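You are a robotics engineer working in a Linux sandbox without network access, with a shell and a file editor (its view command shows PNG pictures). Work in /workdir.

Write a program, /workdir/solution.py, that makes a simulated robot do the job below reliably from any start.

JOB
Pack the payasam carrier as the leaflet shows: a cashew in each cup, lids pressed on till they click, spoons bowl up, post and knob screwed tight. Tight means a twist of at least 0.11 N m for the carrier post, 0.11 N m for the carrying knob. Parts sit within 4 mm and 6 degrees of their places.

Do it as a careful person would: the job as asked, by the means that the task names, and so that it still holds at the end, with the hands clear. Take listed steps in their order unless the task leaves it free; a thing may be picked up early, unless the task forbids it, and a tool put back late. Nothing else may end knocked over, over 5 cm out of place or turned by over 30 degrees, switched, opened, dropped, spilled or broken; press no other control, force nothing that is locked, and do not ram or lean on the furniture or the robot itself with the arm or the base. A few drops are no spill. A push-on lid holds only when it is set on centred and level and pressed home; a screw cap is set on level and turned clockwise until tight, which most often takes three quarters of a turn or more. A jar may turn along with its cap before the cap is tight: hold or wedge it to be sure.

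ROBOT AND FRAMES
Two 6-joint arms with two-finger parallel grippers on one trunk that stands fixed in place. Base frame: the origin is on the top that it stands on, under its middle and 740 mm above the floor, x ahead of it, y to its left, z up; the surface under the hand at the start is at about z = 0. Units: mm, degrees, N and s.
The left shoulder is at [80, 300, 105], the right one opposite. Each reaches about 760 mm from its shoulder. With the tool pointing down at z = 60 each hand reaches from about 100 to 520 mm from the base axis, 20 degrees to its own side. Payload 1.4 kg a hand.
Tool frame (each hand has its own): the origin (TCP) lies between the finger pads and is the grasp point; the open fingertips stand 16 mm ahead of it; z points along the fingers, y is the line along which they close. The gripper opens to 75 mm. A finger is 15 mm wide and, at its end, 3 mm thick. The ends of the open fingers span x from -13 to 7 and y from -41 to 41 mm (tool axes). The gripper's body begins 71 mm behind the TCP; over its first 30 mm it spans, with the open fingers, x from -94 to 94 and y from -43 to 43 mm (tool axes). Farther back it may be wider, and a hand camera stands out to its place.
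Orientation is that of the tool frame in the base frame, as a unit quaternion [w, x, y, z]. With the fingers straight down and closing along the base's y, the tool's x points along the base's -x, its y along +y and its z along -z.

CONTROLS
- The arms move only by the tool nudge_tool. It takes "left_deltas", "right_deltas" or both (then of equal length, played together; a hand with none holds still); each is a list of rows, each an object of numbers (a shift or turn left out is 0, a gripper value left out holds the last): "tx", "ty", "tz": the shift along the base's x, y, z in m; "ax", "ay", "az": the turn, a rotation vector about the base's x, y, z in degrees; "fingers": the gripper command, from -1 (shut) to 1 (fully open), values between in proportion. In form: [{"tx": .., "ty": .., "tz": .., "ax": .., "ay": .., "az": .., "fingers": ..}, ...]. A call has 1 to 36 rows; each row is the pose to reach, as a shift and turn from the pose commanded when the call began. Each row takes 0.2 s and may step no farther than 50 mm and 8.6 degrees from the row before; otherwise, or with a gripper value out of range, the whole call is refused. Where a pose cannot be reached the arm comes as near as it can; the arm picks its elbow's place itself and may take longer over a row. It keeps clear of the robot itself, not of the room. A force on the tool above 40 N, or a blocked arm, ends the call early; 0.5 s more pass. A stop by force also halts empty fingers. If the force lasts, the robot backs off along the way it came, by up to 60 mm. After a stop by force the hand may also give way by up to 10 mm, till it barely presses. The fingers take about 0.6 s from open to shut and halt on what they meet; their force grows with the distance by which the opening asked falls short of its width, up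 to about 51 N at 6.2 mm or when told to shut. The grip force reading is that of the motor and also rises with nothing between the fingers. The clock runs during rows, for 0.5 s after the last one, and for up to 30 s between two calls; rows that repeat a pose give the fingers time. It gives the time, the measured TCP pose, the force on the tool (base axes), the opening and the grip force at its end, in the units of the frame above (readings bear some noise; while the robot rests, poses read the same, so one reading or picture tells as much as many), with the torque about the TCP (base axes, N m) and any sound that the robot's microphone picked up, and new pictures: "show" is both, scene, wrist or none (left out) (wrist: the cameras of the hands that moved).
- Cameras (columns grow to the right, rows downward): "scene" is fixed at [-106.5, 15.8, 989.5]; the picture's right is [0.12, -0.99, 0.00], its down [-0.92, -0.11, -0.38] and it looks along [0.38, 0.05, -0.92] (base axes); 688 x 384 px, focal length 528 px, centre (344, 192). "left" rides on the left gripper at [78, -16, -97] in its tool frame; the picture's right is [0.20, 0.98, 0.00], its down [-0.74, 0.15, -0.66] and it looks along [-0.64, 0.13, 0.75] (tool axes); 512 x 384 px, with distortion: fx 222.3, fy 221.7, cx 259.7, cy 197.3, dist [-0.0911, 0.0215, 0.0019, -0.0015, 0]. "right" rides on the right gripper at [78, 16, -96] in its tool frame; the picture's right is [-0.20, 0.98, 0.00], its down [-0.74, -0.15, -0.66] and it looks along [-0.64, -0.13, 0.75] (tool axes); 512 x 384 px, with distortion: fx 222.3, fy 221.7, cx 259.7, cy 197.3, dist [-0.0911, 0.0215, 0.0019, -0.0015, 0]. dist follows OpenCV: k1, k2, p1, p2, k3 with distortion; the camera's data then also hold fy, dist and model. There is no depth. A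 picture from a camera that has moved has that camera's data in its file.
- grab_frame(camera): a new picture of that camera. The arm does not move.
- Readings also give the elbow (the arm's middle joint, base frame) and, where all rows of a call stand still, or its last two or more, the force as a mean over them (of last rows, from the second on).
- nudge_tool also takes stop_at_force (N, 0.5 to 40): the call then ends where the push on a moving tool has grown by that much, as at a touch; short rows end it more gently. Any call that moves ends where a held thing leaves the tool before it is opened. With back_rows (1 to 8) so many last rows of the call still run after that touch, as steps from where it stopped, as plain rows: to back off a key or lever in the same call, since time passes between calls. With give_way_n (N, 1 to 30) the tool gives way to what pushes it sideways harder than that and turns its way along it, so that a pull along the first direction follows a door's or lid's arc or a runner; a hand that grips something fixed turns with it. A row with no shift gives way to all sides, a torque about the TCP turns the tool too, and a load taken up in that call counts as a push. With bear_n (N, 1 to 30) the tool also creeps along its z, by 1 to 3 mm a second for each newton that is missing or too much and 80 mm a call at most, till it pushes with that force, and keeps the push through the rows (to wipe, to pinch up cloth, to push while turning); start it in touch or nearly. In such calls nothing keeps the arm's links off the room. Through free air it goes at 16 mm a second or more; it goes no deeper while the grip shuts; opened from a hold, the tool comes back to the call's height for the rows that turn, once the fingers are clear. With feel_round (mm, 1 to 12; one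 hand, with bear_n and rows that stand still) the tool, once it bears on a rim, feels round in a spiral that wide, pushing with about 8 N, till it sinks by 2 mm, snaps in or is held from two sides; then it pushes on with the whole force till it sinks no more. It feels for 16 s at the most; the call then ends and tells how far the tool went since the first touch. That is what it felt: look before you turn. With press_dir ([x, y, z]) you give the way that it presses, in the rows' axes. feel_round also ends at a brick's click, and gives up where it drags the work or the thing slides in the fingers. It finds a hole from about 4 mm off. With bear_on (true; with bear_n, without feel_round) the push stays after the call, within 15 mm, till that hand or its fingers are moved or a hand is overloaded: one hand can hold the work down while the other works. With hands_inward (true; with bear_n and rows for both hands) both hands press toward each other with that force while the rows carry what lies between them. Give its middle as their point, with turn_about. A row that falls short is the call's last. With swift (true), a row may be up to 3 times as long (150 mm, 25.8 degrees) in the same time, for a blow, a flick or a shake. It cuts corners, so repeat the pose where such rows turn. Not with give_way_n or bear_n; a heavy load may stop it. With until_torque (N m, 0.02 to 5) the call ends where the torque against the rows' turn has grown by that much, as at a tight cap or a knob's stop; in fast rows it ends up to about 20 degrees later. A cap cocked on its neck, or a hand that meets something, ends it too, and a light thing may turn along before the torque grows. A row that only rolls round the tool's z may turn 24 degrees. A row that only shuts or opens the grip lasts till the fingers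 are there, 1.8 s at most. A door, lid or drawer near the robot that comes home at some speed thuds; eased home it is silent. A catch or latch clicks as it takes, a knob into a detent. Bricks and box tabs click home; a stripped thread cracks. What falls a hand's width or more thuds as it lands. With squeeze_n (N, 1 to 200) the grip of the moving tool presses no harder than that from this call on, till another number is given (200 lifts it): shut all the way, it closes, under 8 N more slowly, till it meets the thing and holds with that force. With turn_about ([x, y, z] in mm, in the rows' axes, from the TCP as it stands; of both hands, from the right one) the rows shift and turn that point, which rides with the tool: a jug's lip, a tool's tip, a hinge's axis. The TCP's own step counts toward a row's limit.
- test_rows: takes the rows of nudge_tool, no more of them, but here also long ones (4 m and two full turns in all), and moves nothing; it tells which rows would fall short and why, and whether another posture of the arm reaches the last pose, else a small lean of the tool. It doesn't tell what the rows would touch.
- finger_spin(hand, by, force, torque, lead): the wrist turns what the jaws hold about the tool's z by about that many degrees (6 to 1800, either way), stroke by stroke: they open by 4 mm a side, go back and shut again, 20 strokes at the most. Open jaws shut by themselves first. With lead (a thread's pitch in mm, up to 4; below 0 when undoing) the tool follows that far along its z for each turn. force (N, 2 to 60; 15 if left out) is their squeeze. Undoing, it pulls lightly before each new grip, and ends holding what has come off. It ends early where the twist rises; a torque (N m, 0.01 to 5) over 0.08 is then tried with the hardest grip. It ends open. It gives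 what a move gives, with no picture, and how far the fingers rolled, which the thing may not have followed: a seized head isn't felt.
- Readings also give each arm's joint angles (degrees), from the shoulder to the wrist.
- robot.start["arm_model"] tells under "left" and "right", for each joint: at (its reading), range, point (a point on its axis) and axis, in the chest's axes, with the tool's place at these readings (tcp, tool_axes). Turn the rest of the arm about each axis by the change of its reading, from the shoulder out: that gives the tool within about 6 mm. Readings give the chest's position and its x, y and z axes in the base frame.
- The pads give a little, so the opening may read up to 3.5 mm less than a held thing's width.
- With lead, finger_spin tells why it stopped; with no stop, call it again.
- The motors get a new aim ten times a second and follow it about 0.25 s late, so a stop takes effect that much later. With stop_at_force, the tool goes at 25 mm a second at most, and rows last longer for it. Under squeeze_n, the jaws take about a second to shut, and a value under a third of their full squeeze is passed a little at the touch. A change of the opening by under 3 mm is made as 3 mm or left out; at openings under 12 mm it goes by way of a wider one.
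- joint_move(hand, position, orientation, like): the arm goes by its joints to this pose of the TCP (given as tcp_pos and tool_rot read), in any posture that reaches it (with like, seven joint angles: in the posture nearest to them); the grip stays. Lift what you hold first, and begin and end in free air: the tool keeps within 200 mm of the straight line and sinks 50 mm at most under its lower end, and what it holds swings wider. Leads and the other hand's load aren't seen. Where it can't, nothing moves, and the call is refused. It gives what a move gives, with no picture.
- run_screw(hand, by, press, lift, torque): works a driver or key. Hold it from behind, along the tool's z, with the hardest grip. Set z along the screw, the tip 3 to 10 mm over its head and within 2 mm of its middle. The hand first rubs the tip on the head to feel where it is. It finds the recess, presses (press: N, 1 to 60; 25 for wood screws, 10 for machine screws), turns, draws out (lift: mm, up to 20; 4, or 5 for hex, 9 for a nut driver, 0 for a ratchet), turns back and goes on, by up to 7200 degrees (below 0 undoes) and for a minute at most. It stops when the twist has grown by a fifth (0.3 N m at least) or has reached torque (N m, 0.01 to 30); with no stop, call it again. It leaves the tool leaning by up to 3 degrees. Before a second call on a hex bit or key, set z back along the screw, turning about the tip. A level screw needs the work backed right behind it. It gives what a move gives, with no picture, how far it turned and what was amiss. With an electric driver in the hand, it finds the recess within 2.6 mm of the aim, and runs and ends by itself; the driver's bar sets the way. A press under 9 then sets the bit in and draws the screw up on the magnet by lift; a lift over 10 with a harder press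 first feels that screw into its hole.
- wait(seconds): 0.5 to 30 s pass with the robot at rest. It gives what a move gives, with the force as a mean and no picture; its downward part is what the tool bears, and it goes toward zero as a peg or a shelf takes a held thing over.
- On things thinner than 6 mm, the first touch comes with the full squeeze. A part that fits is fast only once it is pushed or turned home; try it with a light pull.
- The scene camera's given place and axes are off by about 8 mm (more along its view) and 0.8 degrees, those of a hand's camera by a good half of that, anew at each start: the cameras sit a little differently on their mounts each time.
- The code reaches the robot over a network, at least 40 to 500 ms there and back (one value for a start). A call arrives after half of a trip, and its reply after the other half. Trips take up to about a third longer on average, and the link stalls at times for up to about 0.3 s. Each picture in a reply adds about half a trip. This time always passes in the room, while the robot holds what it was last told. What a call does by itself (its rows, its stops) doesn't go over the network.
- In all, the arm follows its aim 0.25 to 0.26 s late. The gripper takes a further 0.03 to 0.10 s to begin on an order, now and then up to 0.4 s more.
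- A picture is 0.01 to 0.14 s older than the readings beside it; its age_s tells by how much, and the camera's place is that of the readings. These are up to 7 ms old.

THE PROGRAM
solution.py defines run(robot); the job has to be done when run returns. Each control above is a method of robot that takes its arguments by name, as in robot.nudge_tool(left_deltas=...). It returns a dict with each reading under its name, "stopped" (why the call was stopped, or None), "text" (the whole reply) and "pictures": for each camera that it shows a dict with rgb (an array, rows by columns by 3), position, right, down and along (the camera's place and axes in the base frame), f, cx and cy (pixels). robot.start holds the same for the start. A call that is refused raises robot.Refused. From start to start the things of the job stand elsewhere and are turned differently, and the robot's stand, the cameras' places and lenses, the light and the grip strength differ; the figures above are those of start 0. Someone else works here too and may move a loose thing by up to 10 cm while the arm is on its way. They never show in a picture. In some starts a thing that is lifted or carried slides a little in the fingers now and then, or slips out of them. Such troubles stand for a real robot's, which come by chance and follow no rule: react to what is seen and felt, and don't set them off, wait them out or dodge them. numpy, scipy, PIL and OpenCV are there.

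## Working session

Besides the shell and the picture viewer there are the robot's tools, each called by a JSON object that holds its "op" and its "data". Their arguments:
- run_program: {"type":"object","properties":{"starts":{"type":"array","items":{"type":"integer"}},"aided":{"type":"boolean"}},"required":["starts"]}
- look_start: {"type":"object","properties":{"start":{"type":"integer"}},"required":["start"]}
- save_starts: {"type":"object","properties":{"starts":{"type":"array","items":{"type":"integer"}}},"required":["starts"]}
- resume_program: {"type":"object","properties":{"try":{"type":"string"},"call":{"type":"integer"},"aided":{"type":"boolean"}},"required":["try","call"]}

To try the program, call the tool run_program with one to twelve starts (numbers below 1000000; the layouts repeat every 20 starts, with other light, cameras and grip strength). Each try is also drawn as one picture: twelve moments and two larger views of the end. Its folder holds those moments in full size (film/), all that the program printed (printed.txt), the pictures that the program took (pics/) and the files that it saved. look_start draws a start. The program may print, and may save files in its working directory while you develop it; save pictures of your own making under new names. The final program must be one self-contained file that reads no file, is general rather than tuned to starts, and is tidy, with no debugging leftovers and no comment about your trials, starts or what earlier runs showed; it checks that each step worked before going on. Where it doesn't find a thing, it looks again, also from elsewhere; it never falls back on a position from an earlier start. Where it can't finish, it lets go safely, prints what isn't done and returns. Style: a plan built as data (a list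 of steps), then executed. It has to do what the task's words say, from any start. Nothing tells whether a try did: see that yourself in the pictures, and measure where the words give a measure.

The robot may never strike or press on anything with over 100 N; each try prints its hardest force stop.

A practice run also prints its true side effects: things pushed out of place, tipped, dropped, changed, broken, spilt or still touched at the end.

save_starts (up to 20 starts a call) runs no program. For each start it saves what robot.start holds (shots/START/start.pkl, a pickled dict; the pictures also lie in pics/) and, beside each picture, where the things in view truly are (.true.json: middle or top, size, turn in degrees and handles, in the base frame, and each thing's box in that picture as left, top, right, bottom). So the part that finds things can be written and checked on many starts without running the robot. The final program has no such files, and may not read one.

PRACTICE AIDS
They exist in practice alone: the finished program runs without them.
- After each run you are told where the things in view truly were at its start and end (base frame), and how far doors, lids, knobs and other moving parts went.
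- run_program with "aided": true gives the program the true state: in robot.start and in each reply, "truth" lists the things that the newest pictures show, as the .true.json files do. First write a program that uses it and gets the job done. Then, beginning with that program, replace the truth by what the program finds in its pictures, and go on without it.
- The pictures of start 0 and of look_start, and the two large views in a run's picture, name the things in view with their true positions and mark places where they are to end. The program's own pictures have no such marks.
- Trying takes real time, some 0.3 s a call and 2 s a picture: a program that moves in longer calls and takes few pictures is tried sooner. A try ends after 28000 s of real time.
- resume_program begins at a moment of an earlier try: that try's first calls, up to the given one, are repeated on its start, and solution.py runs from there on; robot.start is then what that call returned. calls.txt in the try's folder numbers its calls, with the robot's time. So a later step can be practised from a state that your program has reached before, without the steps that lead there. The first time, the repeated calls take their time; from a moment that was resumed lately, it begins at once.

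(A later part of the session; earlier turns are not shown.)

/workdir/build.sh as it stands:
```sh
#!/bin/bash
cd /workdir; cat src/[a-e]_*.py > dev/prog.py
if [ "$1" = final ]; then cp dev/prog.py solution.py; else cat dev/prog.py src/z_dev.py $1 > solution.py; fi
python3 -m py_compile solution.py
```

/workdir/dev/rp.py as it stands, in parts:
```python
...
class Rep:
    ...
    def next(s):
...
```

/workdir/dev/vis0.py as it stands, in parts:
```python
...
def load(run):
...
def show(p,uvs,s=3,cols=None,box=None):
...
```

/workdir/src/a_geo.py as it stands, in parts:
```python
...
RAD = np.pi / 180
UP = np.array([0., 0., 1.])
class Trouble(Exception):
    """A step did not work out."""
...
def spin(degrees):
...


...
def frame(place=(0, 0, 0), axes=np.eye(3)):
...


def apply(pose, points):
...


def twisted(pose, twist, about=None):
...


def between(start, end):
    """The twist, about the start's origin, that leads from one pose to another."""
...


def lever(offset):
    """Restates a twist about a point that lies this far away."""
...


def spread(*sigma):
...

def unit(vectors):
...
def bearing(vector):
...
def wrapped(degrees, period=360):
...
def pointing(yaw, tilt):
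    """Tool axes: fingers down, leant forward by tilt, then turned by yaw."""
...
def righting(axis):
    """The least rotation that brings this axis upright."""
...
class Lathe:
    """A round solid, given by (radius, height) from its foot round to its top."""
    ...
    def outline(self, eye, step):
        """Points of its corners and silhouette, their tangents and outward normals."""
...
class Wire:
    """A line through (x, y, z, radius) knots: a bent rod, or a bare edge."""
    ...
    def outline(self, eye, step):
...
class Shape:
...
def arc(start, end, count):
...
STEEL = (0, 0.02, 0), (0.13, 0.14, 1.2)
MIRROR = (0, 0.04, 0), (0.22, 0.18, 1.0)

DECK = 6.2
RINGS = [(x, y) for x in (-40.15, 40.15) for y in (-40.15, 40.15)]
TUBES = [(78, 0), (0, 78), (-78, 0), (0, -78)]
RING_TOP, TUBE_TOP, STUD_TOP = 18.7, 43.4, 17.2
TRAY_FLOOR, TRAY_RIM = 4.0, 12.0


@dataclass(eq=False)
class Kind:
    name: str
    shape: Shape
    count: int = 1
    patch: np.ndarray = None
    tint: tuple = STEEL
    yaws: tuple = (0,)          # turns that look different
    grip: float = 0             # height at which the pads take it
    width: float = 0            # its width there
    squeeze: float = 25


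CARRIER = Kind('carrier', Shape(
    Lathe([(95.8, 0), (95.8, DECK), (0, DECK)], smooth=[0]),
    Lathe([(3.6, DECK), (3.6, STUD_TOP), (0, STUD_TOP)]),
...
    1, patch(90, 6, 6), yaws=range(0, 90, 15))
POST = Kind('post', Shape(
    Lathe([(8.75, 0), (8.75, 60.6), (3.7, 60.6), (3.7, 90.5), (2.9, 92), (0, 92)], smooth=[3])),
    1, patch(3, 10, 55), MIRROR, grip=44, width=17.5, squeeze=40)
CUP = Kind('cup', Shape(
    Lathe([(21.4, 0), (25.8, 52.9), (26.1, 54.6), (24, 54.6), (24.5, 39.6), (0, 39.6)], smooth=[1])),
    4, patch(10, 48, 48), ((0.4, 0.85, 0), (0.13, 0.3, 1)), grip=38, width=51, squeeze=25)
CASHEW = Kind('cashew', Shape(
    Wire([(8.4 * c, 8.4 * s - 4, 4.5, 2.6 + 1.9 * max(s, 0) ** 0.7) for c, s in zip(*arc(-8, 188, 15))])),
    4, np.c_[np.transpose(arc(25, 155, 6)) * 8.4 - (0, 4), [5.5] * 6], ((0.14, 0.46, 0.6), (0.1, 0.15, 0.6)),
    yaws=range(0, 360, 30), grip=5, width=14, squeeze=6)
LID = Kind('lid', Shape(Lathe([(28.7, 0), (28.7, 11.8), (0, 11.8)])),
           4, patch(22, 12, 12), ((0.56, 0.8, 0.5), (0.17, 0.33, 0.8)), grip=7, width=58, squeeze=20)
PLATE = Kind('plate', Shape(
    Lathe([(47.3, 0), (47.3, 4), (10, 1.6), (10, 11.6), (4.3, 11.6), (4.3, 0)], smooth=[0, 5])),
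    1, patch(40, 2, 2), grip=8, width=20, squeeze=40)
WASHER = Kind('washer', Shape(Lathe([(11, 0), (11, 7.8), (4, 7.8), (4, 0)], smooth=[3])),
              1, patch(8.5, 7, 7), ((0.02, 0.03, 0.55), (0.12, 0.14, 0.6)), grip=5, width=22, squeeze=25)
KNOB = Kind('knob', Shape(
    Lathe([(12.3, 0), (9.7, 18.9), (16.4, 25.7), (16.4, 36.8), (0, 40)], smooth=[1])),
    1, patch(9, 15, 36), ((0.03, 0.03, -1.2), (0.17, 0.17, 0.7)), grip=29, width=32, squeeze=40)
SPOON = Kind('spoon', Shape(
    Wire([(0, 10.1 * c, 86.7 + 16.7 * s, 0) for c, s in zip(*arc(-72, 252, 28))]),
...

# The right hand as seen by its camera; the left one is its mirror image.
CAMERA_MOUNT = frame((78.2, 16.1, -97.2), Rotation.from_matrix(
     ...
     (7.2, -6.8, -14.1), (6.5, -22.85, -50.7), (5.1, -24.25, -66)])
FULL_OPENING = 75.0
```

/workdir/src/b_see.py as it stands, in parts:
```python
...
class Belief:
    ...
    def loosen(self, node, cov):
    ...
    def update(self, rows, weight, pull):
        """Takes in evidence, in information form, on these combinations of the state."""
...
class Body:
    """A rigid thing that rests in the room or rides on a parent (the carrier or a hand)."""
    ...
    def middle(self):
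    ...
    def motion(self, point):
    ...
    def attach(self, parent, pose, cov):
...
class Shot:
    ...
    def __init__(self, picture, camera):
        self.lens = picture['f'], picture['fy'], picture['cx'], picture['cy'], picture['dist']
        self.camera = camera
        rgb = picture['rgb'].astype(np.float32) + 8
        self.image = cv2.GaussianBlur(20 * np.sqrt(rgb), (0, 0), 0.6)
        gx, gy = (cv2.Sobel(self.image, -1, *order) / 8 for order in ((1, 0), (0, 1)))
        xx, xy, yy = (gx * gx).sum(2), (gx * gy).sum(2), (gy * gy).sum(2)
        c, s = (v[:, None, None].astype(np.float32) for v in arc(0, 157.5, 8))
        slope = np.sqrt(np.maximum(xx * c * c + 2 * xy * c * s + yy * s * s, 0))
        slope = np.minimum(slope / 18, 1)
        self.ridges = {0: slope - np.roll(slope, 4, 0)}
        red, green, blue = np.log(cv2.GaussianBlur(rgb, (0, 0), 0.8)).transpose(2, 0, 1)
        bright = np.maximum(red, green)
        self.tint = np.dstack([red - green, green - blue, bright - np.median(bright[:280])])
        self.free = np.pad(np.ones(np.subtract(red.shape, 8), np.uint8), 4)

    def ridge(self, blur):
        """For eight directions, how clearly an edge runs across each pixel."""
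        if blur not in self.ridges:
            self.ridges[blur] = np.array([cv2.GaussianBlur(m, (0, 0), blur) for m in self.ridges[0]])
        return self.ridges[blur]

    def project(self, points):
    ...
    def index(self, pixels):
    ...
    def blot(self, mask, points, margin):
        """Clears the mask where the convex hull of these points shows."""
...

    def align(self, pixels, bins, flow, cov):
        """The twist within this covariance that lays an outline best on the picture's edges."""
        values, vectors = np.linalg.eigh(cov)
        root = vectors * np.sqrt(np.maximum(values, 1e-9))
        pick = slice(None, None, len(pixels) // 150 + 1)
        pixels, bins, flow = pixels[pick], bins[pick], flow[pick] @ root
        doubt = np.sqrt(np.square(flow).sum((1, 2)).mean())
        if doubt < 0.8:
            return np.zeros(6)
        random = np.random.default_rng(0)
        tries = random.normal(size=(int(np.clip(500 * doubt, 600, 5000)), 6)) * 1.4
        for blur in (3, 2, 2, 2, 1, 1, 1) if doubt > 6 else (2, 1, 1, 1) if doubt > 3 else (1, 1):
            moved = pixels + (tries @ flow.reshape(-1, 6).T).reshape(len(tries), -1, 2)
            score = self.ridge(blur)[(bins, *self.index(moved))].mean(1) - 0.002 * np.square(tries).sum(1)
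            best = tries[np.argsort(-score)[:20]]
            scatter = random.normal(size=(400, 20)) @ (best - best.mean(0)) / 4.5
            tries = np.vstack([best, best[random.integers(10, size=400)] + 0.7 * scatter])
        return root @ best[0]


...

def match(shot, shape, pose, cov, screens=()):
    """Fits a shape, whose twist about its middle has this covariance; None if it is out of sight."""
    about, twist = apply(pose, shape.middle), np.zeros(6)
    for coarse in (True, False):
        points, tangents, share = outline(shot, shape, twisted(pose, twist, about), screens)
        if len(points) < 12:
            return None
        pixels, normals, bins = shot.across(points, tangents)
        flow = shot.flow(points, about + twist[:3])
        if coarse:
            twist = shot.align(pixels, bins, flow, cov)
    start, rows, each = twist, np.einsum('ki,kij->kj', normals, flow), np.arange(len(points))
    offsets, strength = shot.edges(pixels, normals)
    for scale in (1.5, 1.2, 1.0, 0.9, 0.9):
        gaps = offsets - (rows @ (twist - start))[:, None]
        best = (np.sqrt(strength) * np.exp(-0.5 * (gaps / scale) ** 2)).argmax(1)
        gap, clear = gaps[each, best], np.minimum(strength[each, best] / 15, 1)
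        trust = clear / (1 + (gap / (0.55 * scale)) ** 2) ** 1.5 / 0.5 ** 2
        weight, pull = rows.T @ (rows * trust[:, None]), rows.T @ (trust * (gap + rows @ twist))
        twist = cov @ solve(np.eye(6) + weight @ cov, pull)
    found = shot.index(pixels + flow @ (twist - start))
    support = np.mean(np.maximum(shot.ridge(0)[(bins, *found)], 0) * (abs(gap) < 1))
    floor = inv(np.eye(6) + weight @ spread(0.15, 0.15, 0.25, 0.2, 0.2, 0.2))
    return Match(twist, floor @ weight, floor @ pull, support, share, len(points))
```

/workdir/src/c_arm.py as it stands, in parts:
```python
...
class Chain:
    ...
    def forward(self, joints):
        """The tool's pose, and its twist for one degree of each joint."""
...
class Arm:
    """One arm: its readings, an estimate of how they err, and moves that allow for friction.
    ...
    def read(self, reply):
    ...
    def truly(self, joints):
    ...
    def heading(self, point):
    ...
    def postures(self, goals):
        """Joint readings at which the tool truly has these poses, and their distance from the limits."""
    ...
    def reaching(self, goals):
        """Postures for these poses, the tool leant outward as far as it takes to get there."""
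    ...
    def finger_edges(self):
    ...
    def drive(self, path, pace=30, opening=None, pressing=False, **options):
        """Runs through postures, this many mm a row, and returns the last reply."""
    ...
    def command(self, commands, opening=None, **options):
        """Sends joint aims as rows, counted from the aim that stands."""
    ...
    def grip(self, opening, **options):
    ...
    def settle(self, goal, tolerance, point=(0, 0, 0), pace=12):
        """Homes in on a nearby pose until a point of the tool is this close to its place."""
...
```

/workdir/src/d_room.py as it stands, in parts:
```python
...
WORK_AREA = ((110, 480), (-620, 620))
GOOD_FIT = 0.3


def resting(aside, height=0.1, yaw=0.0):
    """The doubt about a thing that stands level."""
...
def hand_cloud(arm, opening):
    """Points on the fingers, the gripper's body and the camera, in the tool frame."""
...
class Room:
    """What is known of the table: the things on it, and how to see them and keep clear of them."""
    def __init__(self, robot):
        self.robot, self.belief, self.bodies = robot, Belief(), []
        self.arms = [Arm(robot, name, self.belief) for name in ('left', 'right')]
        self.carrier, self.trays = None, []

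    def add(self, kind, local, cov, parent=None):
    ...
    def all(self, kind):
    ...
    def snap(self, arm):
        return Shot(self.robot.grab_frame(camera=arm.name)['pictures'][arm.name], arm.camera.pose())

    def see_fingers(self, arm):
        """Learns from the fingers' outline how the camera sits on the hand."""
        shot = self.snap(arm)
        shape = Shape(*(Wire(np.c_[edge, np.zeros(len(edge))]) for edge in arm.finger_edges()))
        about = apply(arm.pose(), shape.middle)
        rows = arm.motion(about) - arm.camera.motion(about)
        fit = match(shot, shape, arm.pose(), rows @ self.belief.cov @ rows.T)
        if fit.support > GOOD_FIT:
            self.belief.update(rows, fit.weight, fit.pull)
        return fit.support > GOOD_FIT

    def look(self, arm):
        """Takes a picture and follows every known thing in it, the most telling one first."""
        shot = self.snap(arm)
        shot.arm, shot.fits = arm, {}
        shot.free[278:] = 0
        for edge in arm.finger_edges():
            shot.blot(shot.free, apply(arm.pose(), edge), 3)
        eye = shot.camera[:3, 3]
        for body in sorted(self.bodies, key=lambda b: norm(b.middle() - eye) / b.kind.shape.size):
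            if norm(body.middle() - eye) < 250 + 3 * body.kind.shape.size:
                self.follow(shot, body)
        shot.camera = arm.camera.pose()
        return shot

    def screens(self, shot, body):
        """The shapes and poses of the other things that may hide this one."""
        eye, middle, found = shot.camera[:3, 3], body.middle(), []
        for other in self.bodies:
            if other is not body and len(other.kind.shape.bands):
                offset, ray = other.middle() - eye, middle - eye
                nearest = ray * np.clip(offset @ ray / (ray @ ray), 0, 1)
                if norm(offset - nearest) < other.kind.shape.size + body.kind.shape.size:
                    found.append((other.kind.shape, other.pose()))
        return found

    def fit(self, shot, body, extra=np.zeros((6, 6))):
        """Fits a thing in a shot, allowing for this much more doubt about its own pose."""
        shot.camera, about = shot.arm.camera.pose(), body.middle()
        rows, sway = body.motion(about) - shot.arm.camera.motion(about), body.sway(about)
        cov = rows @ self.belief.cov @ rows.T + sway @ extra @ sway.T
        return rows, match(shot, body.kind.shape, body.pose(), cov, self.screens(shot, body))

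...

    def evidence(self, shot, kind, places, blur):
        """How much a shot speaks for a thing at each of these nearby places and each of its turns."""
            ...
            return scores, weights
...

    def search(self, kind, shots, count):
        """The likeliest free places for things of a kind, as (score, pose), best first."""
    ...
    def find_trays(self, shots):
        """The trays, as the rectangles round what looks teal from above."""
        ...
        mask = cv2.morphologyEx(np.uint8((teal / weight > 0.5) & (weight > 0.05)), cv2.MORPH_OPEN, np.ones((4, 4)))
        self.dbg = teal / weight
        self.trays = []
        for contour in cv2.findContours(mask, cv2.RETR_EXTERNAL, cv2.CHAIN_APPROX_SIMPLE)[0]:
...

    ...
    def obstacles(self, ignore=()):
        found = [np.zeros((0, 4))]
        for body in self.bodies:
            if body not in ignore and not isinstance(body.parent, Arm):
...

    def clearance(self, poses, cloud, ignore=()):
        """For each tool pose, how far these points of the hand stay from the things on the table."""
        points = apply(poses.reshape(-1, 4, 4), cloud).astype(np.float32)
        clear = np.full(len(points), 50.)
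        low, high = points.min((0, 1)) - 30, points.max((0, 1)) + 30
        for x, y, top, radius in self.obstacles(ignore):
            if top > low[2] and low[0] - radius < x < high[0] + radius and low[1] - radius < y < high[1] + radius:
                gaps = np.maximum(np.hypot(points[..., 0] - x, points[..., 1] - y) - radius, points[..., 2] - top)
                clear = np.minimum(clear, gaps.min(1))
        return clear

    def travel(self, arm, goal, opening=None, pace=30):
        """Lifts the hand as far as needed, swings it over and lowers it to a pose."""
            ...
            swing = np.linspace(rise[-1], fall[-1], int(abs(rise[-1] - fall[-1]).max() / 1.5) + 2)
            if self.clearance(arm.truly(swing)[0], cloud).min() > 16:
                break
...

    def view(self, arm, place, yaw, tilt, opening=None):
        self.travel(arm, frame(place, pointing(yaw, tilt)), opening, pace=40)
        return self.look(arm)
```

View /workdir/v/b.png

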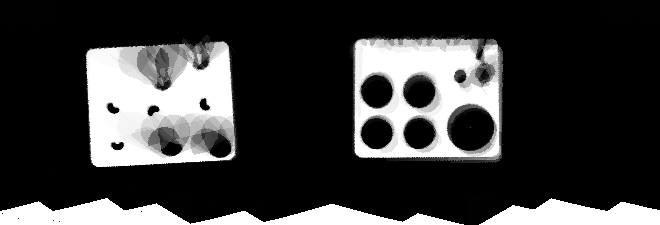

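```bash
cd /workdir; export OMP_NUM_THREADS=1 OPENBLAS_NUM_THREADS=1; python3 - <<'EOF'
s=open('src/a_geo.py').read()
a=s.index("@dataclass(eq=False)"); b=s.index("# The right hand as seen")
s=s[:a]+'''@dataclass(eq=False)
class Kind:
    """A kind of thing: how it looks and how it is gripped."""
    name: str
    shape: Shape
    count: int = 1
    patch: np.ndarray = None
    tint: tuple = STEEL
    yaws: tuple = (0,)      # the turns at which it is looked for
    clear: float = 0.3      # the support above which a fit of its outline is believed
    tips: float = 1.3       # how high above its foot the fingertips take it
    width: float = 0
    squeeze: float = 25
    sides: tuple = ()       # the hand's yaws that suit it; any, if it is round


CARRIER = Kind(
    'carrier',
    Shape(Lathe([(95.8, 0), (95.8, DECK), (0, DECK)], smooth=[0]),
          Lathe([(3.6, DECK), (3.6, STUD_TOP), (0, STUD_TOP)]),
          *(Lathe([(24, DECK + 0.1), (24.7, RING_TOP), (22.8, DECK + 0.1)], at) for at in RINGS),
          *(Lathe([(7.3, DECK + 0.1), (7.3, TUBE_TOP), (6.8, TUBE_TOP), (6.8, DECK)], at, [2, 3]) for at in TUBES)),
    patch=patch(90, 6, 6), yaws=range(0, 90, 15))
POST = Kind(
    'post', Shape(Lathe([(8.75, 0), (8.75, 60.6), (3.7, 60.6), (3.7, 90.5), (2.9, 92), (0, 92)], smooth=[3])),
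    patch=patch(3, 10, 55), tint=MIRROR, clear=0.22, tips=32, width=17.5, squeeze=40)
CUP = Kind(
    'cup', Shape(Lathe([(21.4, 0), (25.8, 52.9), (26.1, 54.6), (24, 54.6), (24.5, 39.6), (0, 39.6)], smooth=[1])),
    count=4, patch=patch(10, 48, 48), tint=PAYASAM, tips=34, width=51)
CASHEW = Kind(
    'cashew',
    Shape(Wire([(8.4 * c, 8.4 * s - 4, 4.5, 2.6 + 1.9 * max(s, 0) ** 0.7) for c, s in zip(*arc(-8, 188, 15))])),
    count=4, patch=np.c_[np.transpose(arc(25, 155, 6)) * 8.4 - (0, 4), [5.5] * 6], tint=NUT,
    yaws=range(0, 360, 30), width=14, squeeze=6, sides=(0, 180, 15, 195, -15, 165))
LID = Kind(
    'lid', Shape(Lathe([(28.7, 0), (28.7, 11.8), (0, 11.8)])),
    count=4, patch=patch(22, 12, 12), tint=ORANGE, tips=1.8, width=58, squeeze=20)
PLATE = Kind(
    'plate', Shape(Lathe([(47.3, 0), (47.3, 4), (10, 1.6), (10, 11.6), (4.3, 11.6), (4.3, 0)], smooth=[0, 5])),
    patch=patch(40, 2, 2), tips=3.2, width=20, squeeze=40)
WASHER = Kind(
    'washer', Shape(Lathe([(11, 0), (11, 7.8), (4, 7.8), (4, 0)], smooth=[3])),
    patch=patch(8.5, 7, 7), tint=CREAM, width=22)
KNOB = Kind(
    'knob', Shape(Lathe([(12.3, 0), (9.7, 18.9), (16.4, 25.7), (16.4, 36.8), (0, 40)], smooth=[1])),
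    patch=patch(9, 15, 36), tint=BLACK, tips=22, width=32, squeeze=40)
SPOON = Kind(
    'spoon',
    Shape(Wire([(0, 10.1 * c, 86.7 + 16.7 * s, 0) for c, s in zip(*arc(-72, 252, 28))]),
          *(Wire([(0, 3 * s, 70, 0), (0, 4.6 * s, 30, 0), (0, 5 * s, 3, 0)]) for s in (-1, 1))),
    count=4, patch=patch(2, 78, 96), tint=MIRROR, clear=0.22, tips=76, width=4, sides=(90, -90))
STAND = Kind('stand', Shape(Lathe([(7.1, 0), (7.1, 35), (6, 35), (6, 0)], smooth=[2, 3])))

'''+s[b:]
s=s.replace('''MIRROR = (0, 0.04, 0), (0.22, 0.18, 1.0)
''','''MIRROR = (0, 0.04, 0), (0.22, 0.18, 1.0)
PAYASAM = (0.4, 0.85, 0), (0.13, 0.3, 1.0)
NUT = (0.14, 0.46, 0.6), (0.1, 0.15, 0.6)
ORANGE = (0.56, 0.8, 0.5), (0.17, 0.33, 0.8)
CREAM = (0.02, 0.03, 0.55), (0.12, 0.14, 0.6)
BLACK = (0.03, 0.03, -1.2), (0.17, 0.17, 0.7)
''')
s=s.replace("FULL_OPENING = 75.0","FULL_OPENING = 75.0\nTIP = np.array([2., 0, 15])")
open('src/a_geo.py','w').write(s)

s=open('src/d_room.py').read()
s=s.replace("GOOD_FIT = 0.3\n","").replace("        self.dbg = teal / weight\n","")
s=s.replace("        if fit.support > GOOD_FIT:\n","        if fit.support > 0.4:\n").replace("return fit.support > GOOD_FIT","return fit.support > 0.4")
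a=s.index("    def look(self"); b=s.index("    def screens(")
s=s[:a]+'''    def look(self, arm, doubts=None):
        """Takes a picture and follows every known thing in it, the most telling one first.

        doubts gives, for things that may have shifted, how far to look round them.
        """
        shot, doubts = self.snap(arm), doubts or {}
        shot.arm, shot.fits = arm, {}
        shot.free[278:] = 0
        for edge in arm.finger_edges():
            shot.blot(shot.free, apply(arm.pose(), edge), 3)
        eye = shot.camera[:3, 3]
        for body in sorted(self.bodies, key=lambda b: norm(b.middle() - eye) / b.kind.shape.size):
            if norm(body.middle() - eye) < 290 + 2 * body.kind.shape.size:
                self.follow(shot, body, doubts.get(body))
        shot.camera = arm.camera.pose()
        return shot

'''+s[b:]
a=s.index("    def fit(self"); b=s.index("    def evidence(")
s=s[:a]+'''    def sight(self, shot, body):
        """How the state moves a thing, about its middle, relative to the shot's camera."""
        shot.camera = shot.arm.camera.pose()
        return body.motion(body.middle()) - shot.arm.camera.motion(body.middle())

    def follow(self, shot, body, doubt=None):
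        """Fits a thing's outline in the newest shot and takes the result in if it is clear."""
        rows, sway, kind = self.sight(shot, body), body.sway(body.middle()), body.kind
        cov, screens = rows @ self.belief.cov @ rows.T, self.screens(shot, body)
        fit = match(shot, kind.shape, body.pose(), cov, screens)
        if doubt is not None:
            wide = match(shot, kind.shape, body.pose(), cov + sway @ doubt @ sway.T, screens)
            if wide and wide.share > 0.2 and wide.support > max(kind.clear, fit.support if fit else 0) + 0.05:
                self.belief.loosen(body, doubt)
                fit = wide
        shot.fits[body] = fit
        if fit and fit.support > kind.clear:
            self.belief.update(rows, fit.weight, fit.pull)
            body.misses = 0
        elif fit and fit.share > 0.5:
            body.misses += 1

    def catch_carrier(self, shot):
        """Finds the carrier in a shot whose camera may still stand far from where it is thought."""
        if self.carrier:
            self.bodies.remove(self.carrier)
        score, pose = self.search(CARRIER, [shot], 1)[0]
        if self.carrier:
            self.bodies.append(self.carrier)
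        if score < 0.12:
            return False
        fresh = not self.carrier
        carrier = self.carrier or Body(self.belief, CARRIER, pose, resting(60, yaw=7))
        about, seen_at = carrier.middle(), shot.project(apply(pose, CARRIER.shape.middle))
        rows, flow = self.sight(shot, carrier), shot.flow(about[None], about)[0] / 5
        cov = rows @ self.belief.cov @ rows.T
        gain = cov @ flow.T @ inv(flow @ cov @ flow.T + np.eye(2))
        twist, cov = gain @ (seen_at - shot.project(about)) / 5, cov - gain @ flow @ cov
        yaws = range(0, 90, 15) if fresh else (0, 0, 0)
        fits = [match(shot, CARRIER.shape, twisted(carrier.pose() @ frame(axes=spin(yaw)), twist, about), cov, seed=k)
                for k, yaw in enumerate(yaws)]
        yaw, fit = max(zip(yaws, fits), key=lambda pair: pair[1].support if pair[1] else 0)
        if not fit or fit.support < CARRIER.clear:
            return False
        carrier.local = carrier.local @ frame(axes=spin(yaw))
        self.belief.update(rows, fit.weight / 4, (fit.pull + fit.weight @ twist) / 4)
        if fresh:
            self.carrier = carrier
            self.bodies.append(carrier)
        self.follow(shot, carrier)
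        return True

'''+s[b:]
s=s.replace('''        found = [np.zeros((0, 4))]
''','''        """Upright cylinders (x, y, top, radius) round the trays' rims and all that is not in a hand."""
        found = [np.zeros((0, 4))]
        for pose, half in self.trays:
            corners = (half - 3.5) * [(1, 1), (-1, 1), (-1, -1), (1, -1), (1, 1)]
            rim = np.vstack([np.linspace(a, b, 45) for a, b in zip(corners, corners[1:])])
            found.append(np.c_[apply(pose, np.c_[rim, [TRAY_RIM] * len(rim)]), [4] * len(rim)])
''')
s=s.replace('''        clear = np.full(len(points), 50.)
        low, high = points.min((0, 1)) - 30, points.max((0, 1)) + 30
        for x, y, top, radius in self.obstacles(ignore):
            if top > low[2] and low[0] - radius < x < high[0] + radius and low[1] - radius < y < high[1] + radius:
                gaps = np.maximum(np.hypot(points[..., 0] - x, points[..., 1] - y) - radius, points[..., 2] - top)
                clear = np.minimum(clear, gaps.min(1))
        return clear
''','''        clear = np.minimum(self.far_side + 0.25 * points[..., 2] - points[..., 0], 20)
        clear = np.minimum(clear, np.where(cloud[:, 2] < -20, points[..., 2] - TRAY_FLOOR, 20))
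        for top_of in (0, TRAY_RIM, 60):
            pass
        order = np.argsort(points[..., 2], axis=None)
        flat, clear = points.reshape(-1, 3)[order], clear.ravel()
        for x, y, top, radius in self.obstacles(ignore):
            count = np.searchsorted(flat[:, 2], top + 20)
            low = flat[:count]
            gaps = np.maximum(np.hypot(low[:, 0] - x, low[:, 1] - y) - radius, low[:, 2] - top)
            clear[order[:count]] = np.minimum(clear[order[:count]], gaps)
        return clear.reshape(len(points), -1).min(1)
'''.replace('''        for top_of in (0, TRAY_RIM, 60):
            pass
''',''))
s=s.replace("self.carrier, self.trays = None, []","self.carrier, self.trays, self.far_side = None, [], np.inf")
s=s.replace('''            if self.clearance(arm.truly(swing)[0], cloud).min() > 16:''','''            if self.clearance(arm.truly(swing)[0], cloud, wall=False).min() > 14:''')
s=s.replace("def clearance(self, poses, cloud, ignore=()):","def clearance(self, poses, cloud, ignore=(), wall=True):")
s=s.replace("np.minimum(self.far_side + 0.25","np.minimum((self.far_side if wall else 1e4) + 0.25")
s=s.replace('''    def view(self, arm, place, yaw, tilt, opening=None):
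        self.travel(arm, frame(place, pointing(yaw, tilt)), opening, pace=40)
        return self.look(arm)
''','''    def view(self, arm, place, yaw, tilt, doubts=None):
        self.travel(arm, frame(place, pointing(yaw, tilt)), None if arm.held else FULL_OPENING, pace=40)
        return self.look(arm, doubts)
''')
open('src/d_room.py','w').write(s)
s=open('src/b_see.py').read()
s=s.replace("def align(self, pixels, bins, flow, cov):","def align(self, pixels, bins, flow, cov, seed):").replace("default_rng(0)","default_rng(seed)")
s=s.replace("def match(shot, shape, pose, cov, screens=()):","def match(shot, shape, pose, cov, screens=(), seed=0):").replace("shot.align(pixels, bins, flow, cov)","shot.align(pixels, bins, flow, cov, seed)")
s=s.replace('''        self.free = np.pad''','''        self.arm, self.fits, self.unexplained = None, {}, None
        self.free = np.pad''')
s=s.replace('''    def ridge(self, blur):''','''    def shows(self, body):
        fit = self.fits.get(body)
        return bool(fit and fit.support > body.kind.clear and fit.share > 0.2)

    def ridge(self, blur):''')
open('src/b_see.py','w').write(s)
s=open('dev/rp.py').read().replace("GOOD_FIT","b.kind.clear"); open('dev/rp.py','w').write(s)
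EOF
cat > src/e_job.py <<'EOF'


# --------------------------------------------------------------------- job

TILTS = np.arange(0, 46, 5.)
SWEEP = ((190, -60), (200, 80), (210, 220), (210, 360), (210, 490), (300, 430), (300, 280), (300, 130))
NUDGED = resting(5, 0.1, 3)


@dataclass
class Seat:
    """Where a part goes: its pose on a parent, and how far above that its foot meets the mouth."""
    parent: Body
    local: np.ndarray
    depth: float = 0
    play: float = 0.6

    def pose(self):
        return self.parent.pose() @ self.local if self.parent else self.local


@dataclass
class Grasp:
    """A way to move a part: the arm, its tilt, and its yaws on the part and at the seat."""
    cost: float
    arm: Arm
    tilt: float
    take: float
    leave: float


def gripping(kind, yaw, tilt):
    """The tool's pose in the frame of a part that it grips."""
    axes = pointing(yaw, tilt)
    height = kind.tips + 4 * np.sin(tilt * RAD)
    return frame(np.multiply.outer(height, UP) - axes @ TIP, axes)


def raised(pose, height):
    return frame(height * UP) @ pose


def slipping(body):
    """The doubt about a held part that may have slid or swung in the fingers."""
    shift = lever(body.local[:3, 3] - TIP + 5 * UP)
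    return shift @ spread(3, 0.3, 3, 1, 7, 2) @ shift.T


class Job:
    def __init__(self, robot):
        self.room = Room(robot)
        self.arms = self.room.arms

    # ---- finding things

    def park(self, arm):
        place = np.array([210, 400 * arm.side, 180])
        if norm(arm.place() - place) > 30:
            self.room.travel(arm, frame(place, pointing(20 * arm.side, 12)), pace=40)

    def call(self, arm):
        """Makes room for this arm."""
        self.park(next(other for other in self.arms if other is not arm))

    def calibrate(self):
        """Each camera first sees its own fingers, then the carrier from several sides."""
        room = self.room
        for arm in self.arms:
            seen = 0
            for yaw, opening in ((25, 75), (25, 50), (10, 62), (40, 75), (0, 55), (30, 65)):
                if seen < 3:
                    room.travel(arm, frame((270, 260 * arm.side, 230), pointing(-yaw * arm.side, 45)), opening, 40)
                    arm.grip(opening)
                    seen += room.see_fingers(arm)
            self.park(arm)
        for arm in self.arms:
            self.call(arm)
            for y, z in ((60, 190), (-60, 190), (160, 190), (0, 160), (-130, 170)):
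                place = np.array([190, y * arm.side, z])
                if room.carrier:
                    place[1] = room.carrier.place()[1] + (y * 0.5) * arm.side
                if room.catch_carrier(room.view(arm, place, -20 * arm.side, 10, {room.carrier: None})):
                    break
            else:
                raise Trouble('the carrier was not found')
            for back, height, yaw, tilt in ((25, 160, 0, 15), (15, 140, 45, 25), (15, 140, -45, 25)):
                yaw += arm.heading(room.carrier.place())
                room.view(arm, room.carrier.place() + spin(yaw) @ (-back, 0, height), yaw, tilt)
            yield arm

    def sweep(self, arm, shift=(0, 0)):
        self.call(arm)
        return [self.room.view(arm, (x + shift[0], y * arm.side + shift[1], 175), -25 * arm.side * (y < 100), 10)
                for x, y in SWEEP]

    def notice(self, kind, shots):
        """Adds the things of a kind that are still missing and that these shots show."""
        room = self.room
        for score, pose in room.search(kind, shots, kind.count - len(room.all(kind))):
            if score > 0.14 and kind is SPOON:
                room.add(STAND, frame(pose[:3, 3] - (3, 0, 0)), resting(3))
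                room.add(kind, pose, spread(4, 3, 0.5, 2, 3, 4))
            elif score > 0.14:
                room.add(kind, pose, resting(3.5, 0.2, 15 * (kind is CASHEW)))

    def survey(self):
        room = self.room
        shots = [shot for arm in self.calibrate() for shot in self.sweep(arm)]
        room.find_trays(shots)
        for kind in (PLATE, CUP, LID, KNOB, WASHER, SPOON, POST, CASHEW):
            self.notice(kind, shots)
        room.far_side = max(body.place()[0] for body in room.bodies) + 45

    # ---- choosing grasps

    def costs(self, arm, body, pose, yaws, rise, gap):
        """What it costs to have the hand on a part at this pose, for each yaw and tilt."""
        yaw, tilt = (grid.ravel() for grid in np.meshgrid(yaws, TILTS, indexing='ij'))
        tools = pose @ gripping(body.kind, yaw, tilt)
        margin = arm.postures(np.array([tools, raised(tools, rise)]))[1].reshape(2, -1).min(0)
        fits = margin > 2
        cost = np.full(len(tools), np.inf)
        if fits.any():
            clear = self.room.clearance(tools[fits], hand_cloud(arm, body.kind.width + gap), [body])
            aside = wrapped(bearing(tools[fits, :3, 1]) - 90 - arm.heading(pose[:3, 3]))
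            cost[fits] = (np.maximum(9 - margin[fits], 0) ** 2 / 8 + np.maximum(8 - clear, 0) ** 2 / 4
                          + (aside / 60) ** 2 + np.where(clear < 0, np.inf, 0))
        return cost.reshape(len(yaws), -1)

    def grasps(self, body, start, seat):
        """Each arm's best way to move a part from a pose to a seat, the cheapest first."""
        kind, found, around = body.kind, [], np.arange(0, 360, 10.)
        takes = np.array(kind.sides, float) if kind.sides else around
        for arm in self.arms:
            cost = self.costs(arm, body, start, takes, 42 if kind is SPOON else 15, 14) + ((TILTS - 12) / 15) ** 2
            if kind is SPOON:
                leaves = takes
                cost = cost[:, None] + self.costs(arm, body, seat.pose(), leaves, seat.depth + 10, 10)
            else:
                leaves = around
                cost = cost[:, None] + self.costs(arm, body, seat.pose(), leaves, seat.depth + 10, 10)
            i, j, k = np.unravel_index(cost.argmin(), cost.shape)
            found.append(Grasp(cost[i, j, k], arm, TILTS[k], takes[i], leaves[j]))
        return sorted(found, key=lambda grasp: grasp.cost)

    # ---- taking and leaving

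    def take(self, body, grasp):
        room, arm, kind = self.room, grasp.arm, body.kind
        opening = min(kind.width + 15, FULL_OPENING)
        above = kind.shape.height - kind.tips

        def aim(height=0.):
            return raised(body.pose() @ gripping(kind, grasp.take, grasp.tilt), height)

        self.call(arm)
        room.travel(arm, aim(above + 25), max(opening, 45))
        if not room.look(arm, {body: NUDGED}).shows(body):
            raise Trouble(f'the {kind.name} is not where it was')
        arm.drive(arm.reaching(aim(min(above, 25) + 6)), 12, opening)
        arm.settle(aim(min(above, 25) + 6), 1.5, TIP)
        room.look(arm, {body: NUDGED})
        arm.drive(arm.reaching(aim(2)), 8)
        arm.settle(aim(), 1.0, TIP)
        room.look(arm)
        arm.settle(aim(), 1.2, TIP)
        arm.grip(0, squeeze_n=kind.squeeze)
        arm.grip(0)
        if not kind.width - 5 < arm.width < kind.width + 4:
            raise Trouble(f'the fingers closed to {arm.width} mm on the {kind.name}')
        self.hold(arm, body)
        arm.drive(arm.reaching(np.array([raised(arm.pose(), h) for h in ((14, 28, 42) if kind is SPOON else (15,))])), 8)
        room.look(arm, {body: slipping(body)})

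    def hold(self, arm, body):
        """Notes that a part is now centred between the pads."""
        local = inv(arm.pose()) @ body.pose()
        pinch = apply(local, (body.kind.tips + 5) * UP)
        local = twisted(local, np.array([0, -pinch[1], 0, 0, 0, 0]), pinch)
        axis = local[:3, 2]
        local = twisted(local, np.r_[0, 0, 0, np.cross(axis, unit(axis * [1, 0, 1])) / RAD], pinch * [1, 0, 1])
        shift = lever(local[:3, 3] - pinch)
        cov = shift @ spread(0.8, 0.3, 0.8, 0.6, 1.5, 1) @ shift.T
        if body.kind is CASHEW:
            cov += spread(1, 1, 1, 6, 6, 6)
        body.attach(arm, arm.pose() @ local, cov)
        arm.held = body

    def carrying(self, grasp, seat, height):
        """The tool's pose that has the held part upright, this far above its seat."""
        body, goal = grasp.arm.held, seat.pose()
        axes = (goal @ gripping(body.kind, grasp.leave, grasp.tilt))[:3, :3]
        if body.kind is not CASHEW:
            axes = righting(axes @ body.local[:3, 2]) @ axes
        return frame(goal[:3, 3] + height * UP - axes @ body.local[:3, 3], axes)

    def line_up(self, grasp, seat):
        """Brings the held part just over the mouth of its seat."""
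        room, arm = self.room, grasp.arm
        body = arm.held
        room.travel(arm, self.carrying(grasp, seat, seat.depth + 18), pace=25)
        room.look(arm, {body: slipping(body), room.carrier: NUDGED})
        arm.drive(arm.reaching(self.carrying(grasp, seat, seat.depth + 8)), 8)
        arm.settle(self.carrying(grasp, seat, seat.depth + 4), 1.5, body.local[:3, 3])
        room.look(arm, {body: slipping(body)})
        arm.settle(self.carrying(grasp, seat, seat.depth + 3), seat.play, body.local[:3, 3])

    def offset(self, body, seat):
        return body.place() - seat.pose()[:3, 3]

    def release(self, arm, parent, pose, cov, gap=10):
        body, arm.held = arm.held, None
        arm.grip(min(body.kind.width + gap, FULL_OPENING))
        body.attach(parent, pose, cov)
        height = body.kind.shape.height - body.kind.tips + 12
        arm.drive(arm.reaching(np.array([raised(arm.pose(), h) for h in np.linspace(0, height, 4)[1:]])), 10)


def run(robot):
    job = Job(robot)
    job.survey()
EOF
cat > src/z_dev.py <<'EOF'


import pickle as _pk, time as _tm, traceback as _tb, io as _io
class _Rec:
    def __init__(s, robot):
        s._r, s.log, s.start, s.Refused, s.base = robot, [], robot.start, robot.Refused, 0
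    def __getattr__(s, name):
        if name.startswith('_'): raise AttributeError(name)
        f = getattr(s._r, name)
        def call(**kw):
            rep = f(**kw); keep = dict(rep)
            if rep.get('pictures'):
                keep['pictures'] = {c: {**p, 'rgb': None} for c, p in rep['pictures'].items()}
            s.log.append((name, kw, keep))
            odd = [l for l in rep['text'].split('\n') if l and not l.startswith(('left', 'right', 'time', 'chest', 'pic'))]
            if name != 'grab_frame' and (rep['stopped'] or odd): say('  !', name, rep['stopped'], ' | '.join(odd)[:300])
            return rep
        return call
_KINDS = {k.name: k for k in list(globals().values()) if isinstance(k, Kind)}
_CLS = {k: v for k, v in globals().items() if isinstance(v, type) and v.__module__ == __name__}
def say(*a):
    with open('trace.txt', 'a') as f: print(REC.base + len(REC.log), *a, file=f)
def _dump(obj, name):
    class P(_pk.Pickler):
        def persistent_id(s, o):
            if isinstance(o, Kind): return 'K' + o.name
            if isinstance(o, _Rec): return 'R'
            if isinstance(o, type) and _CLS.get(o.__name__) is o: return 'C' + o.__name__
    with open(name, 'wb') as f: P(f).dump(obj)
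def _load(name):
    class U(_pk.Unpickler):
        def persistent_load(s, p): return REC if p == 'R' else (_KINDS if p[0] == 'K' else _CLS)[p[1:]]
    return U(open(name, 'rb')).load()
def ckpt(job, name=''):
    n = REC.base + len(REC.log); _dump(job, f'ck_{n}.pkl'); say('CKPT', name)
def resume(run, n):
    REC.base = n; return _load(f'/workdir/runs/{run}/ck_{n}.pkl')
def _draw(room, shot, s=1.5):
    im = cv2.resize(np.clip((shot.image / 20) ** 2 - 8, 0, 255).astype(np.uint8)[:, :, ::-1], None, fx=s, fy=s, interpolation=cv2.INTER_CUBIC); tx = []
    for b, f in shot.fits.items():
        P = outline(shot, b.kind.shape, b.pose(), room.screens(shot, b), 4)[0]
        if not len(P) or not f: continue
        U = shot.project(P)
        for u, v in U: cv2.circle(im, (int((u + .5) * s * 16 - 8), int((v + .5) * s * 16 - 8)), 7, (0, 255, 0) if f.support > b.kind.clear else (0, 0, 255), -1, cv2.LINE_AA, 4)
    im = im[::-1, ::-1].copy(); n = REC.base + len(REC.log)
    cv2.putText(im, str(n), (5, 20), 0, .7, (0, 0, 255), 2); cv2.imwrite(f'o_{n:04d}.jpg', im, [1, 88])
_look = Room.look
def _look2(self, arm, doubts=None):
    before = {b: b.local.copy() for b in self.bodies}; p0 = arm.place()
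    shot = _look(self, arm, doubts); _draw(self, shot)
    say('  look', arm.name[0], (arm.place() - p0).round(1), *[f'{b.kind.name}:{f.support:.2f}/{f.share:.1f}' + (f'>{between(before[b], b.local).round(1)}' if norm(between(before[b], b.local)) > 1 else '') for b, f in shot.fits.items() if f and (b in (doubts or {}) or b is arm.held or b is self.carrier or f.support < b.kind.clear and f.share > .5 or norm(between(before[b], b.local)) > 3)])
    return shot
Room.look = _look2
_settle = Arm.settle
def _settle2(self, goal, tolerance, point=(0, 0, 0), *a, **k):
    n = len(REC.log); e0 = apply(self.pose(), point) - apply(goal, point); r = _settle(self, goal, tolerance, point, *a, **k)
    say('  settle', len(REC.log) - n, e0.round(1), '->', (apply(self.pose(), point) - apply(goal, point)).round(1), between(goal, self.pose())[3:].round(1)); return r
Arm.settle = _settle2
_run = run
def run(robot):
    np.set_printoptions(suppress=True, linewidth=200)
    rec, t0, c0 = _Rec(robot), _tm.time(), _tm.process_time()
    globals()['REC'] = rec
    try: globals().get('experiment', _run)(rec)
    except Exception: say(_tb.format_exc()); print(_tb.format_exc()[-600:])
    _pk.dump((dict(robot.start), rec.log), open('log.pkl', 'wb'))
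    print('real', round(_tm.time() - t0), 'cpu', round(_tm.process_time() - c0))
EOF
cat > dev/x1.py <<'EOF'
def experiment(robot):
    job = Job(robot); job.survey(); room = job.room
    for b in room.bodies: say(b.kind.name, b.place().round(1))
    say([a.errors.round(2) for a in job.arms]); ckpt(job, 'survey')
    post = room.all(POST)[0]; seat = Seat(room.carrier, frame((0, 0, DECK)), STUD_TOP - DECK)
    G = job.grasps(post, post.pose(), seat); say([(g.cost, g.arm.name, g.tilt, g.take, g.leave) for g in G]); g = G[0]; arm = g.arm
    job.take(post, g); say('width', arm.width); ckpt(job, 'taken')
    job.line_up(g, seat); ckpt(job, 'lined')
    for k in range(8):
        arm.command([arm.joints + arm.lag + np.linalg.solve(arm.chain.forward(arm.joints)[1], [0, 0, -3, 0, 0, 0])])
        say(job.offset(post, seat).round(1), arm.force)
    room.look(arm, {post: slipping(post)}); ckpt(job, 'down')
EOF
./build.sh dev/x1.py
```

```text
(no output)
```

{"op": "run_program", "data": {"starts": [0,9,12], "aided": true}}

```text
start 0: the program ran to its end; ended at 90 s after 69 calls; force stops 0; side effects: none; picture: runs/008_start0/film.png
truly, at the start (base frame, mm): carrier base middle [315.0, 70.0, 22.0], turned -90.0 degrees; payasam cup middle [228.0, 220.0, 32.0], turned -132.0 degrees; payasam spoon middle [414.0, -90.0, 56.0], turned -90.0 degrees; payasam cup middle [231.0, 319.0, 32.0], turned 126.0 degrees; fried cashew middle [300.0, 354.0, 9.0], turned -56.0 degrees; payasam spoon middle [414.0, -140.0, 56.0], turned -90.0 degrees; payasam cup middle [406.0, 261.0, 32.0], turned -168.0 degrees; fried cashew middle [306.0, 434.0, 9.0], turned 56.0 degrees; payasam spoon middle [414.0, -190.0, 56.0], turned -90.0 degrees; payasam cup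 middle [364.0, 337.0, 32.0], turned 93.0 degrees; fried cashew middle [313.0, 249.0, 9.0], turned 26.0 degrees; payasam spoon middle [414.0, -240.0, 56.0], turned -90.0 degrees; keeper plate middle [265.0, -283.0, 10.0], turned 90.0 degrees; thick washer middle [368.0, -262.0, 8.0], turned -164.0 degrees; cup lid middle [253.0, -95.0, 10.0], turned 90.0 degrees; cup lid middle [253.0, -180.0, 10.0], turned 90.0 degrees
truly, at the end (base frame, mm): carrier base middle [315.0, 70.0, 22.0], turned -90.0 degrees; payasam cup middle [228.0, 220.0, 32.0], turned -132.0 degrees; fried cashew middle [232.0, 426.0, 9.0], turned 93.0 degrees; payasam spoon middle [414.0, -90.0, 56.0], turned -90.0 degrees; payasam cup middle [231.0, 319.0, 32.0], turned 126.0 degrees; fried cashew middle [300.0, 354.0, 9.0], turned -56.0 degrees; payasam spoon middle [414.0, -140.0, 56.0], turned -90.0 degrees; payasam cup middle [406.0, 261.0, 32.0], turned -168.0 degrees; fried cashew middle [306.0, 434.0, 9.0], turned 56.0 degrees; payasam spoon middle [414.0, -190.0, 56.0], turned -90.0 degrees; payasam cup middle [364.0, 337.0, 32.0], turned 93.0 degrees; fried cashew middle [313.0, 249.0, 9.0], turned 26.0 degrees; keeper plate middle [265.0, -283.0, 10.0], turned 90.0 degrees; thick washer middle [368.0, -262.0, 8.0], turned -164.0 degrees; cup lid middle [253.0, -95.0, 10.0], turned 90.0 degrees; cup lid middle [253.0, -180.0, 10.0], turned 90.0 degrees
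Traceback (most recent call last):
  File "solution.py", line 1239, in run
    try: globals().get('experiment', _run)(rec)
         ~~~~~~~~~~~~~~~~~~~~~~~~~~~~~~~~~^^^^^
  File "solution.py", line 1247, in experiment
    post = room.all(POST)[0]; seat = Seat(room.carrier, frame((0, 0, DECK)), STUD_TOP - DECK)
           ~~~~~~~~~~~~~~^^^
IndexError: list index out of range

real 74 cpu 18

start 9: the program ran to its end; ended at 101 s after 71 calls; force stops 0; side effects: none; picture: runs/008_start9/film.png
truly, at the start (base frame, mm): carrier base middle [315.0, -180.0, 22.0], turned -90.0 degrees; payasam cup middle [269.0, -28.0, 32.0], turned -107.0 degrees; payasam spoon middle [416.0, -342.0, 56.0], turned -91.0 degrees; payasam cup middle [265.0, 80.0, 32.0], turned 90.0 degrees; fried cashew middle [351.0, 169.0, 9.0], turned -157.0 degrees; payasam spoon middle [416.0, -392.0, 56.0], turned -91.0 degrees; payasam cup middle [375.0, -10.0, 32.0], turned 90.0 degrees; fried cashew middle [192.0, 46.0, 5.0], turned 89.0 degrees; payasam spoon middle [415.0, -442.0, 56.0], turned -91.0 degrees; payasam cup middle [403.0, 64.0, 32.0], turned -152.0 degrees; fried cashew middle [420.0, 205.0, 9.0], turned -97.0 degrees; payasam spoon middle [415.0, -492.0, 56.0], turned -91.0 degrees; keeper plate middle [266.0, -533.0, 10.0], turned 89.0 degrees; thick washer middle [351.0, -499.0, 8.0], turned 89.0 degrees; cup lid middle [256.0, -345.0, 10.0], turned 89.0 degrees; cup lid middle [255.0, -430.0, 10.0], turned 89.0 degrees
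truly, at the end (base frame, mm): carrier base middle [315.0, -180.0, 22.0], turned -90.0 degrees; payasam cup middle [269.0, -28.0, 32.0], turned -107.0 degrees; fried cashew middle [247.0, 175.0, 9.0], turned 90.0 degrees; payasam spoon middle [416.0, -342.0, 56.0], turned -91.0 degrees; payasam cup middle [265.0, 80.0, 32.0], turned 90.0 degrees; fried cashew middle [351.0, 169.0, 9.0], turned -157.0 degrees; payasam spoon middle [416.0, -392.0, 56.0], turned -91.0 degrees; payasam cup middle [375.0, -10.0, 32.0], turned 90.0 degrees; payasam spoon middle [415.0, -442.0, 56.0], turned -91.0 degrees; payasam cup middle [403.0, 64.0, 32.0], turned -152.0 degrees; fried cashew middle [420.0, 205.0, 9.0], turned -97.0 degrees; payasam spoon middle [415.0, -492.0, 56.0], turned -91.0 degrees; keeper plate middle [266.0, -533.0, 10.0], turned 89.0 degrees; thick washer middle [351.0, -499.0, 8.0], turned 89.0 degrees; cup lid middle [256.0, -345.0, 10.0], turned 89.0 degrees; cup lid middle [255.0, -430.0, 10.0], turned 89.0 degrees
Traceback (most recent call last):
  File "solution.py", line 1239, in run
    try: globals().get('experiment', _run)(rec)
         ~~~~~~~~~~~~~~~~~~~~~~~~~~~~~~~~~^^^^^
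  File "solution.py", line 1247, in experiment
    post = room.all(POST)[0]; seat = Seat(room.carrier, frame((0, 0, DECK)), STUD_TOP - DECK)
           ~~~~~~~~~~~~~~^^^
IndexError: list index out of range

real 80 cpu 18

start 12: the program ran to its end; ended at 96 s after 69 calls; force stops 0; side effects: none; picture: runs/008_start12/film.png
truly, at the start (base frame, mm): carrier base middle [315.0, 20.0, 22.0], turned -90.0 degrees; payasam cup middle [287.0, 192.0, 32.0], turned 122.0 degrees; payasam spoon middle [414.0, -140.0, 56.0], turned -90.0 degrees; payasam cup middle [265.0, 280.0, 32.0], turned 90.0 degrees; fried cashew middle [223.0, 341.0, 9.0], turned 4.0 degrees; payasam spoon middle [414.0, -190.0, 56.0], turned -90.0 degrees; payasam cup middle [375.0, 190.0, 32.0], turned 90.0 degrees; fried cashew middle [320.0, 304.0, 9.0], turned 25.0 degrees; payasam spoon middle [414.0, -240.0, 56.0], turned -90.0 degrees; payasam cup middle [375.0, 280.0, 32.0], turned 90.0 degrees; fried cashew middle [428.0, 318.0, 9.0], turned 134.0 degrees; payasam spoon middle [414.0, -290.0, 56.0], turned -90.0 degrees; keeper plate middle [265.0, -333.0, 10.0], turned 90.0 degrees; thick washer middle [350.0, -298.0, 8.0], turned 90.0 degrees; cup lid middle [253.0, -145.0, 10.0], turned 90.0 degrees; cup lid middle [253.0, -230.0, 10.0], turned 90.0 degrees
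truly, at the end (base frame, mm): carrier base middle [315.0, 20.0, 22.0], turned -90.0 degrees; payasam cup middle [287.0, 192.0, 32.0], turned 122.0 degrees; fried cashew middle [247.0, 375.0, 9.0], turned 90.0 degrees; payasam spoon middle [414.0, -140.0, 56.0], turned -90.0 degrees; payasam cup middle [265.0, 280.0, 32.0], turned 90.0 degrees; fried cashew middle [223.0, 341.0, 9.0], turned 4.0 degrees; payasam spoon middle [414.0, -190.0, 56.0], turned -90.0 degrees; payasam cup middle [375.0, 190.0, 32.0], turned 90.0 degrees; fried cashew middle [320.0, 304.0, 9.0], turned 25.0 degrees; payasam cup middle [375.0, 280.0, 32.0], turned 90.0 degrees; fried cashew middle [428.0, 318.0, 9.0], turned 134.0 degrees; payasam spoon middle [414.0, -290.0, 56.0], turned -90.0 degrees; keeper plate middle [265.0, -333.0, 10.0], turned 90.0 degrees; thick washer middle [350.0, -298.0, 8.0], turned 90.0 degrees; cup lid middle [253.0, -145.0, 10.0], turned 90.0 degrees; cup lid middle [253.0, -230.0, 10.0], turned 90.0 degrees
Traceback (most recent call last):
  File "solution.py", line 1239, in run
    try: globals().get('experiment', _run)(rec)
         ~~~~~~~~~~~~~~~~~~~~~~~~~~~~~~~~~^^^^^
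  File "solution.py", line 1247, in experiment
    post = room.all(POST)[0]; seat = Seat(room.carrier, frame((0, 0, DECK)), STUD_TOP - DECK)
           ~~~~~~~~~~~~~~^^^
IndexError: list index out of range

real 77 cpu 18
```

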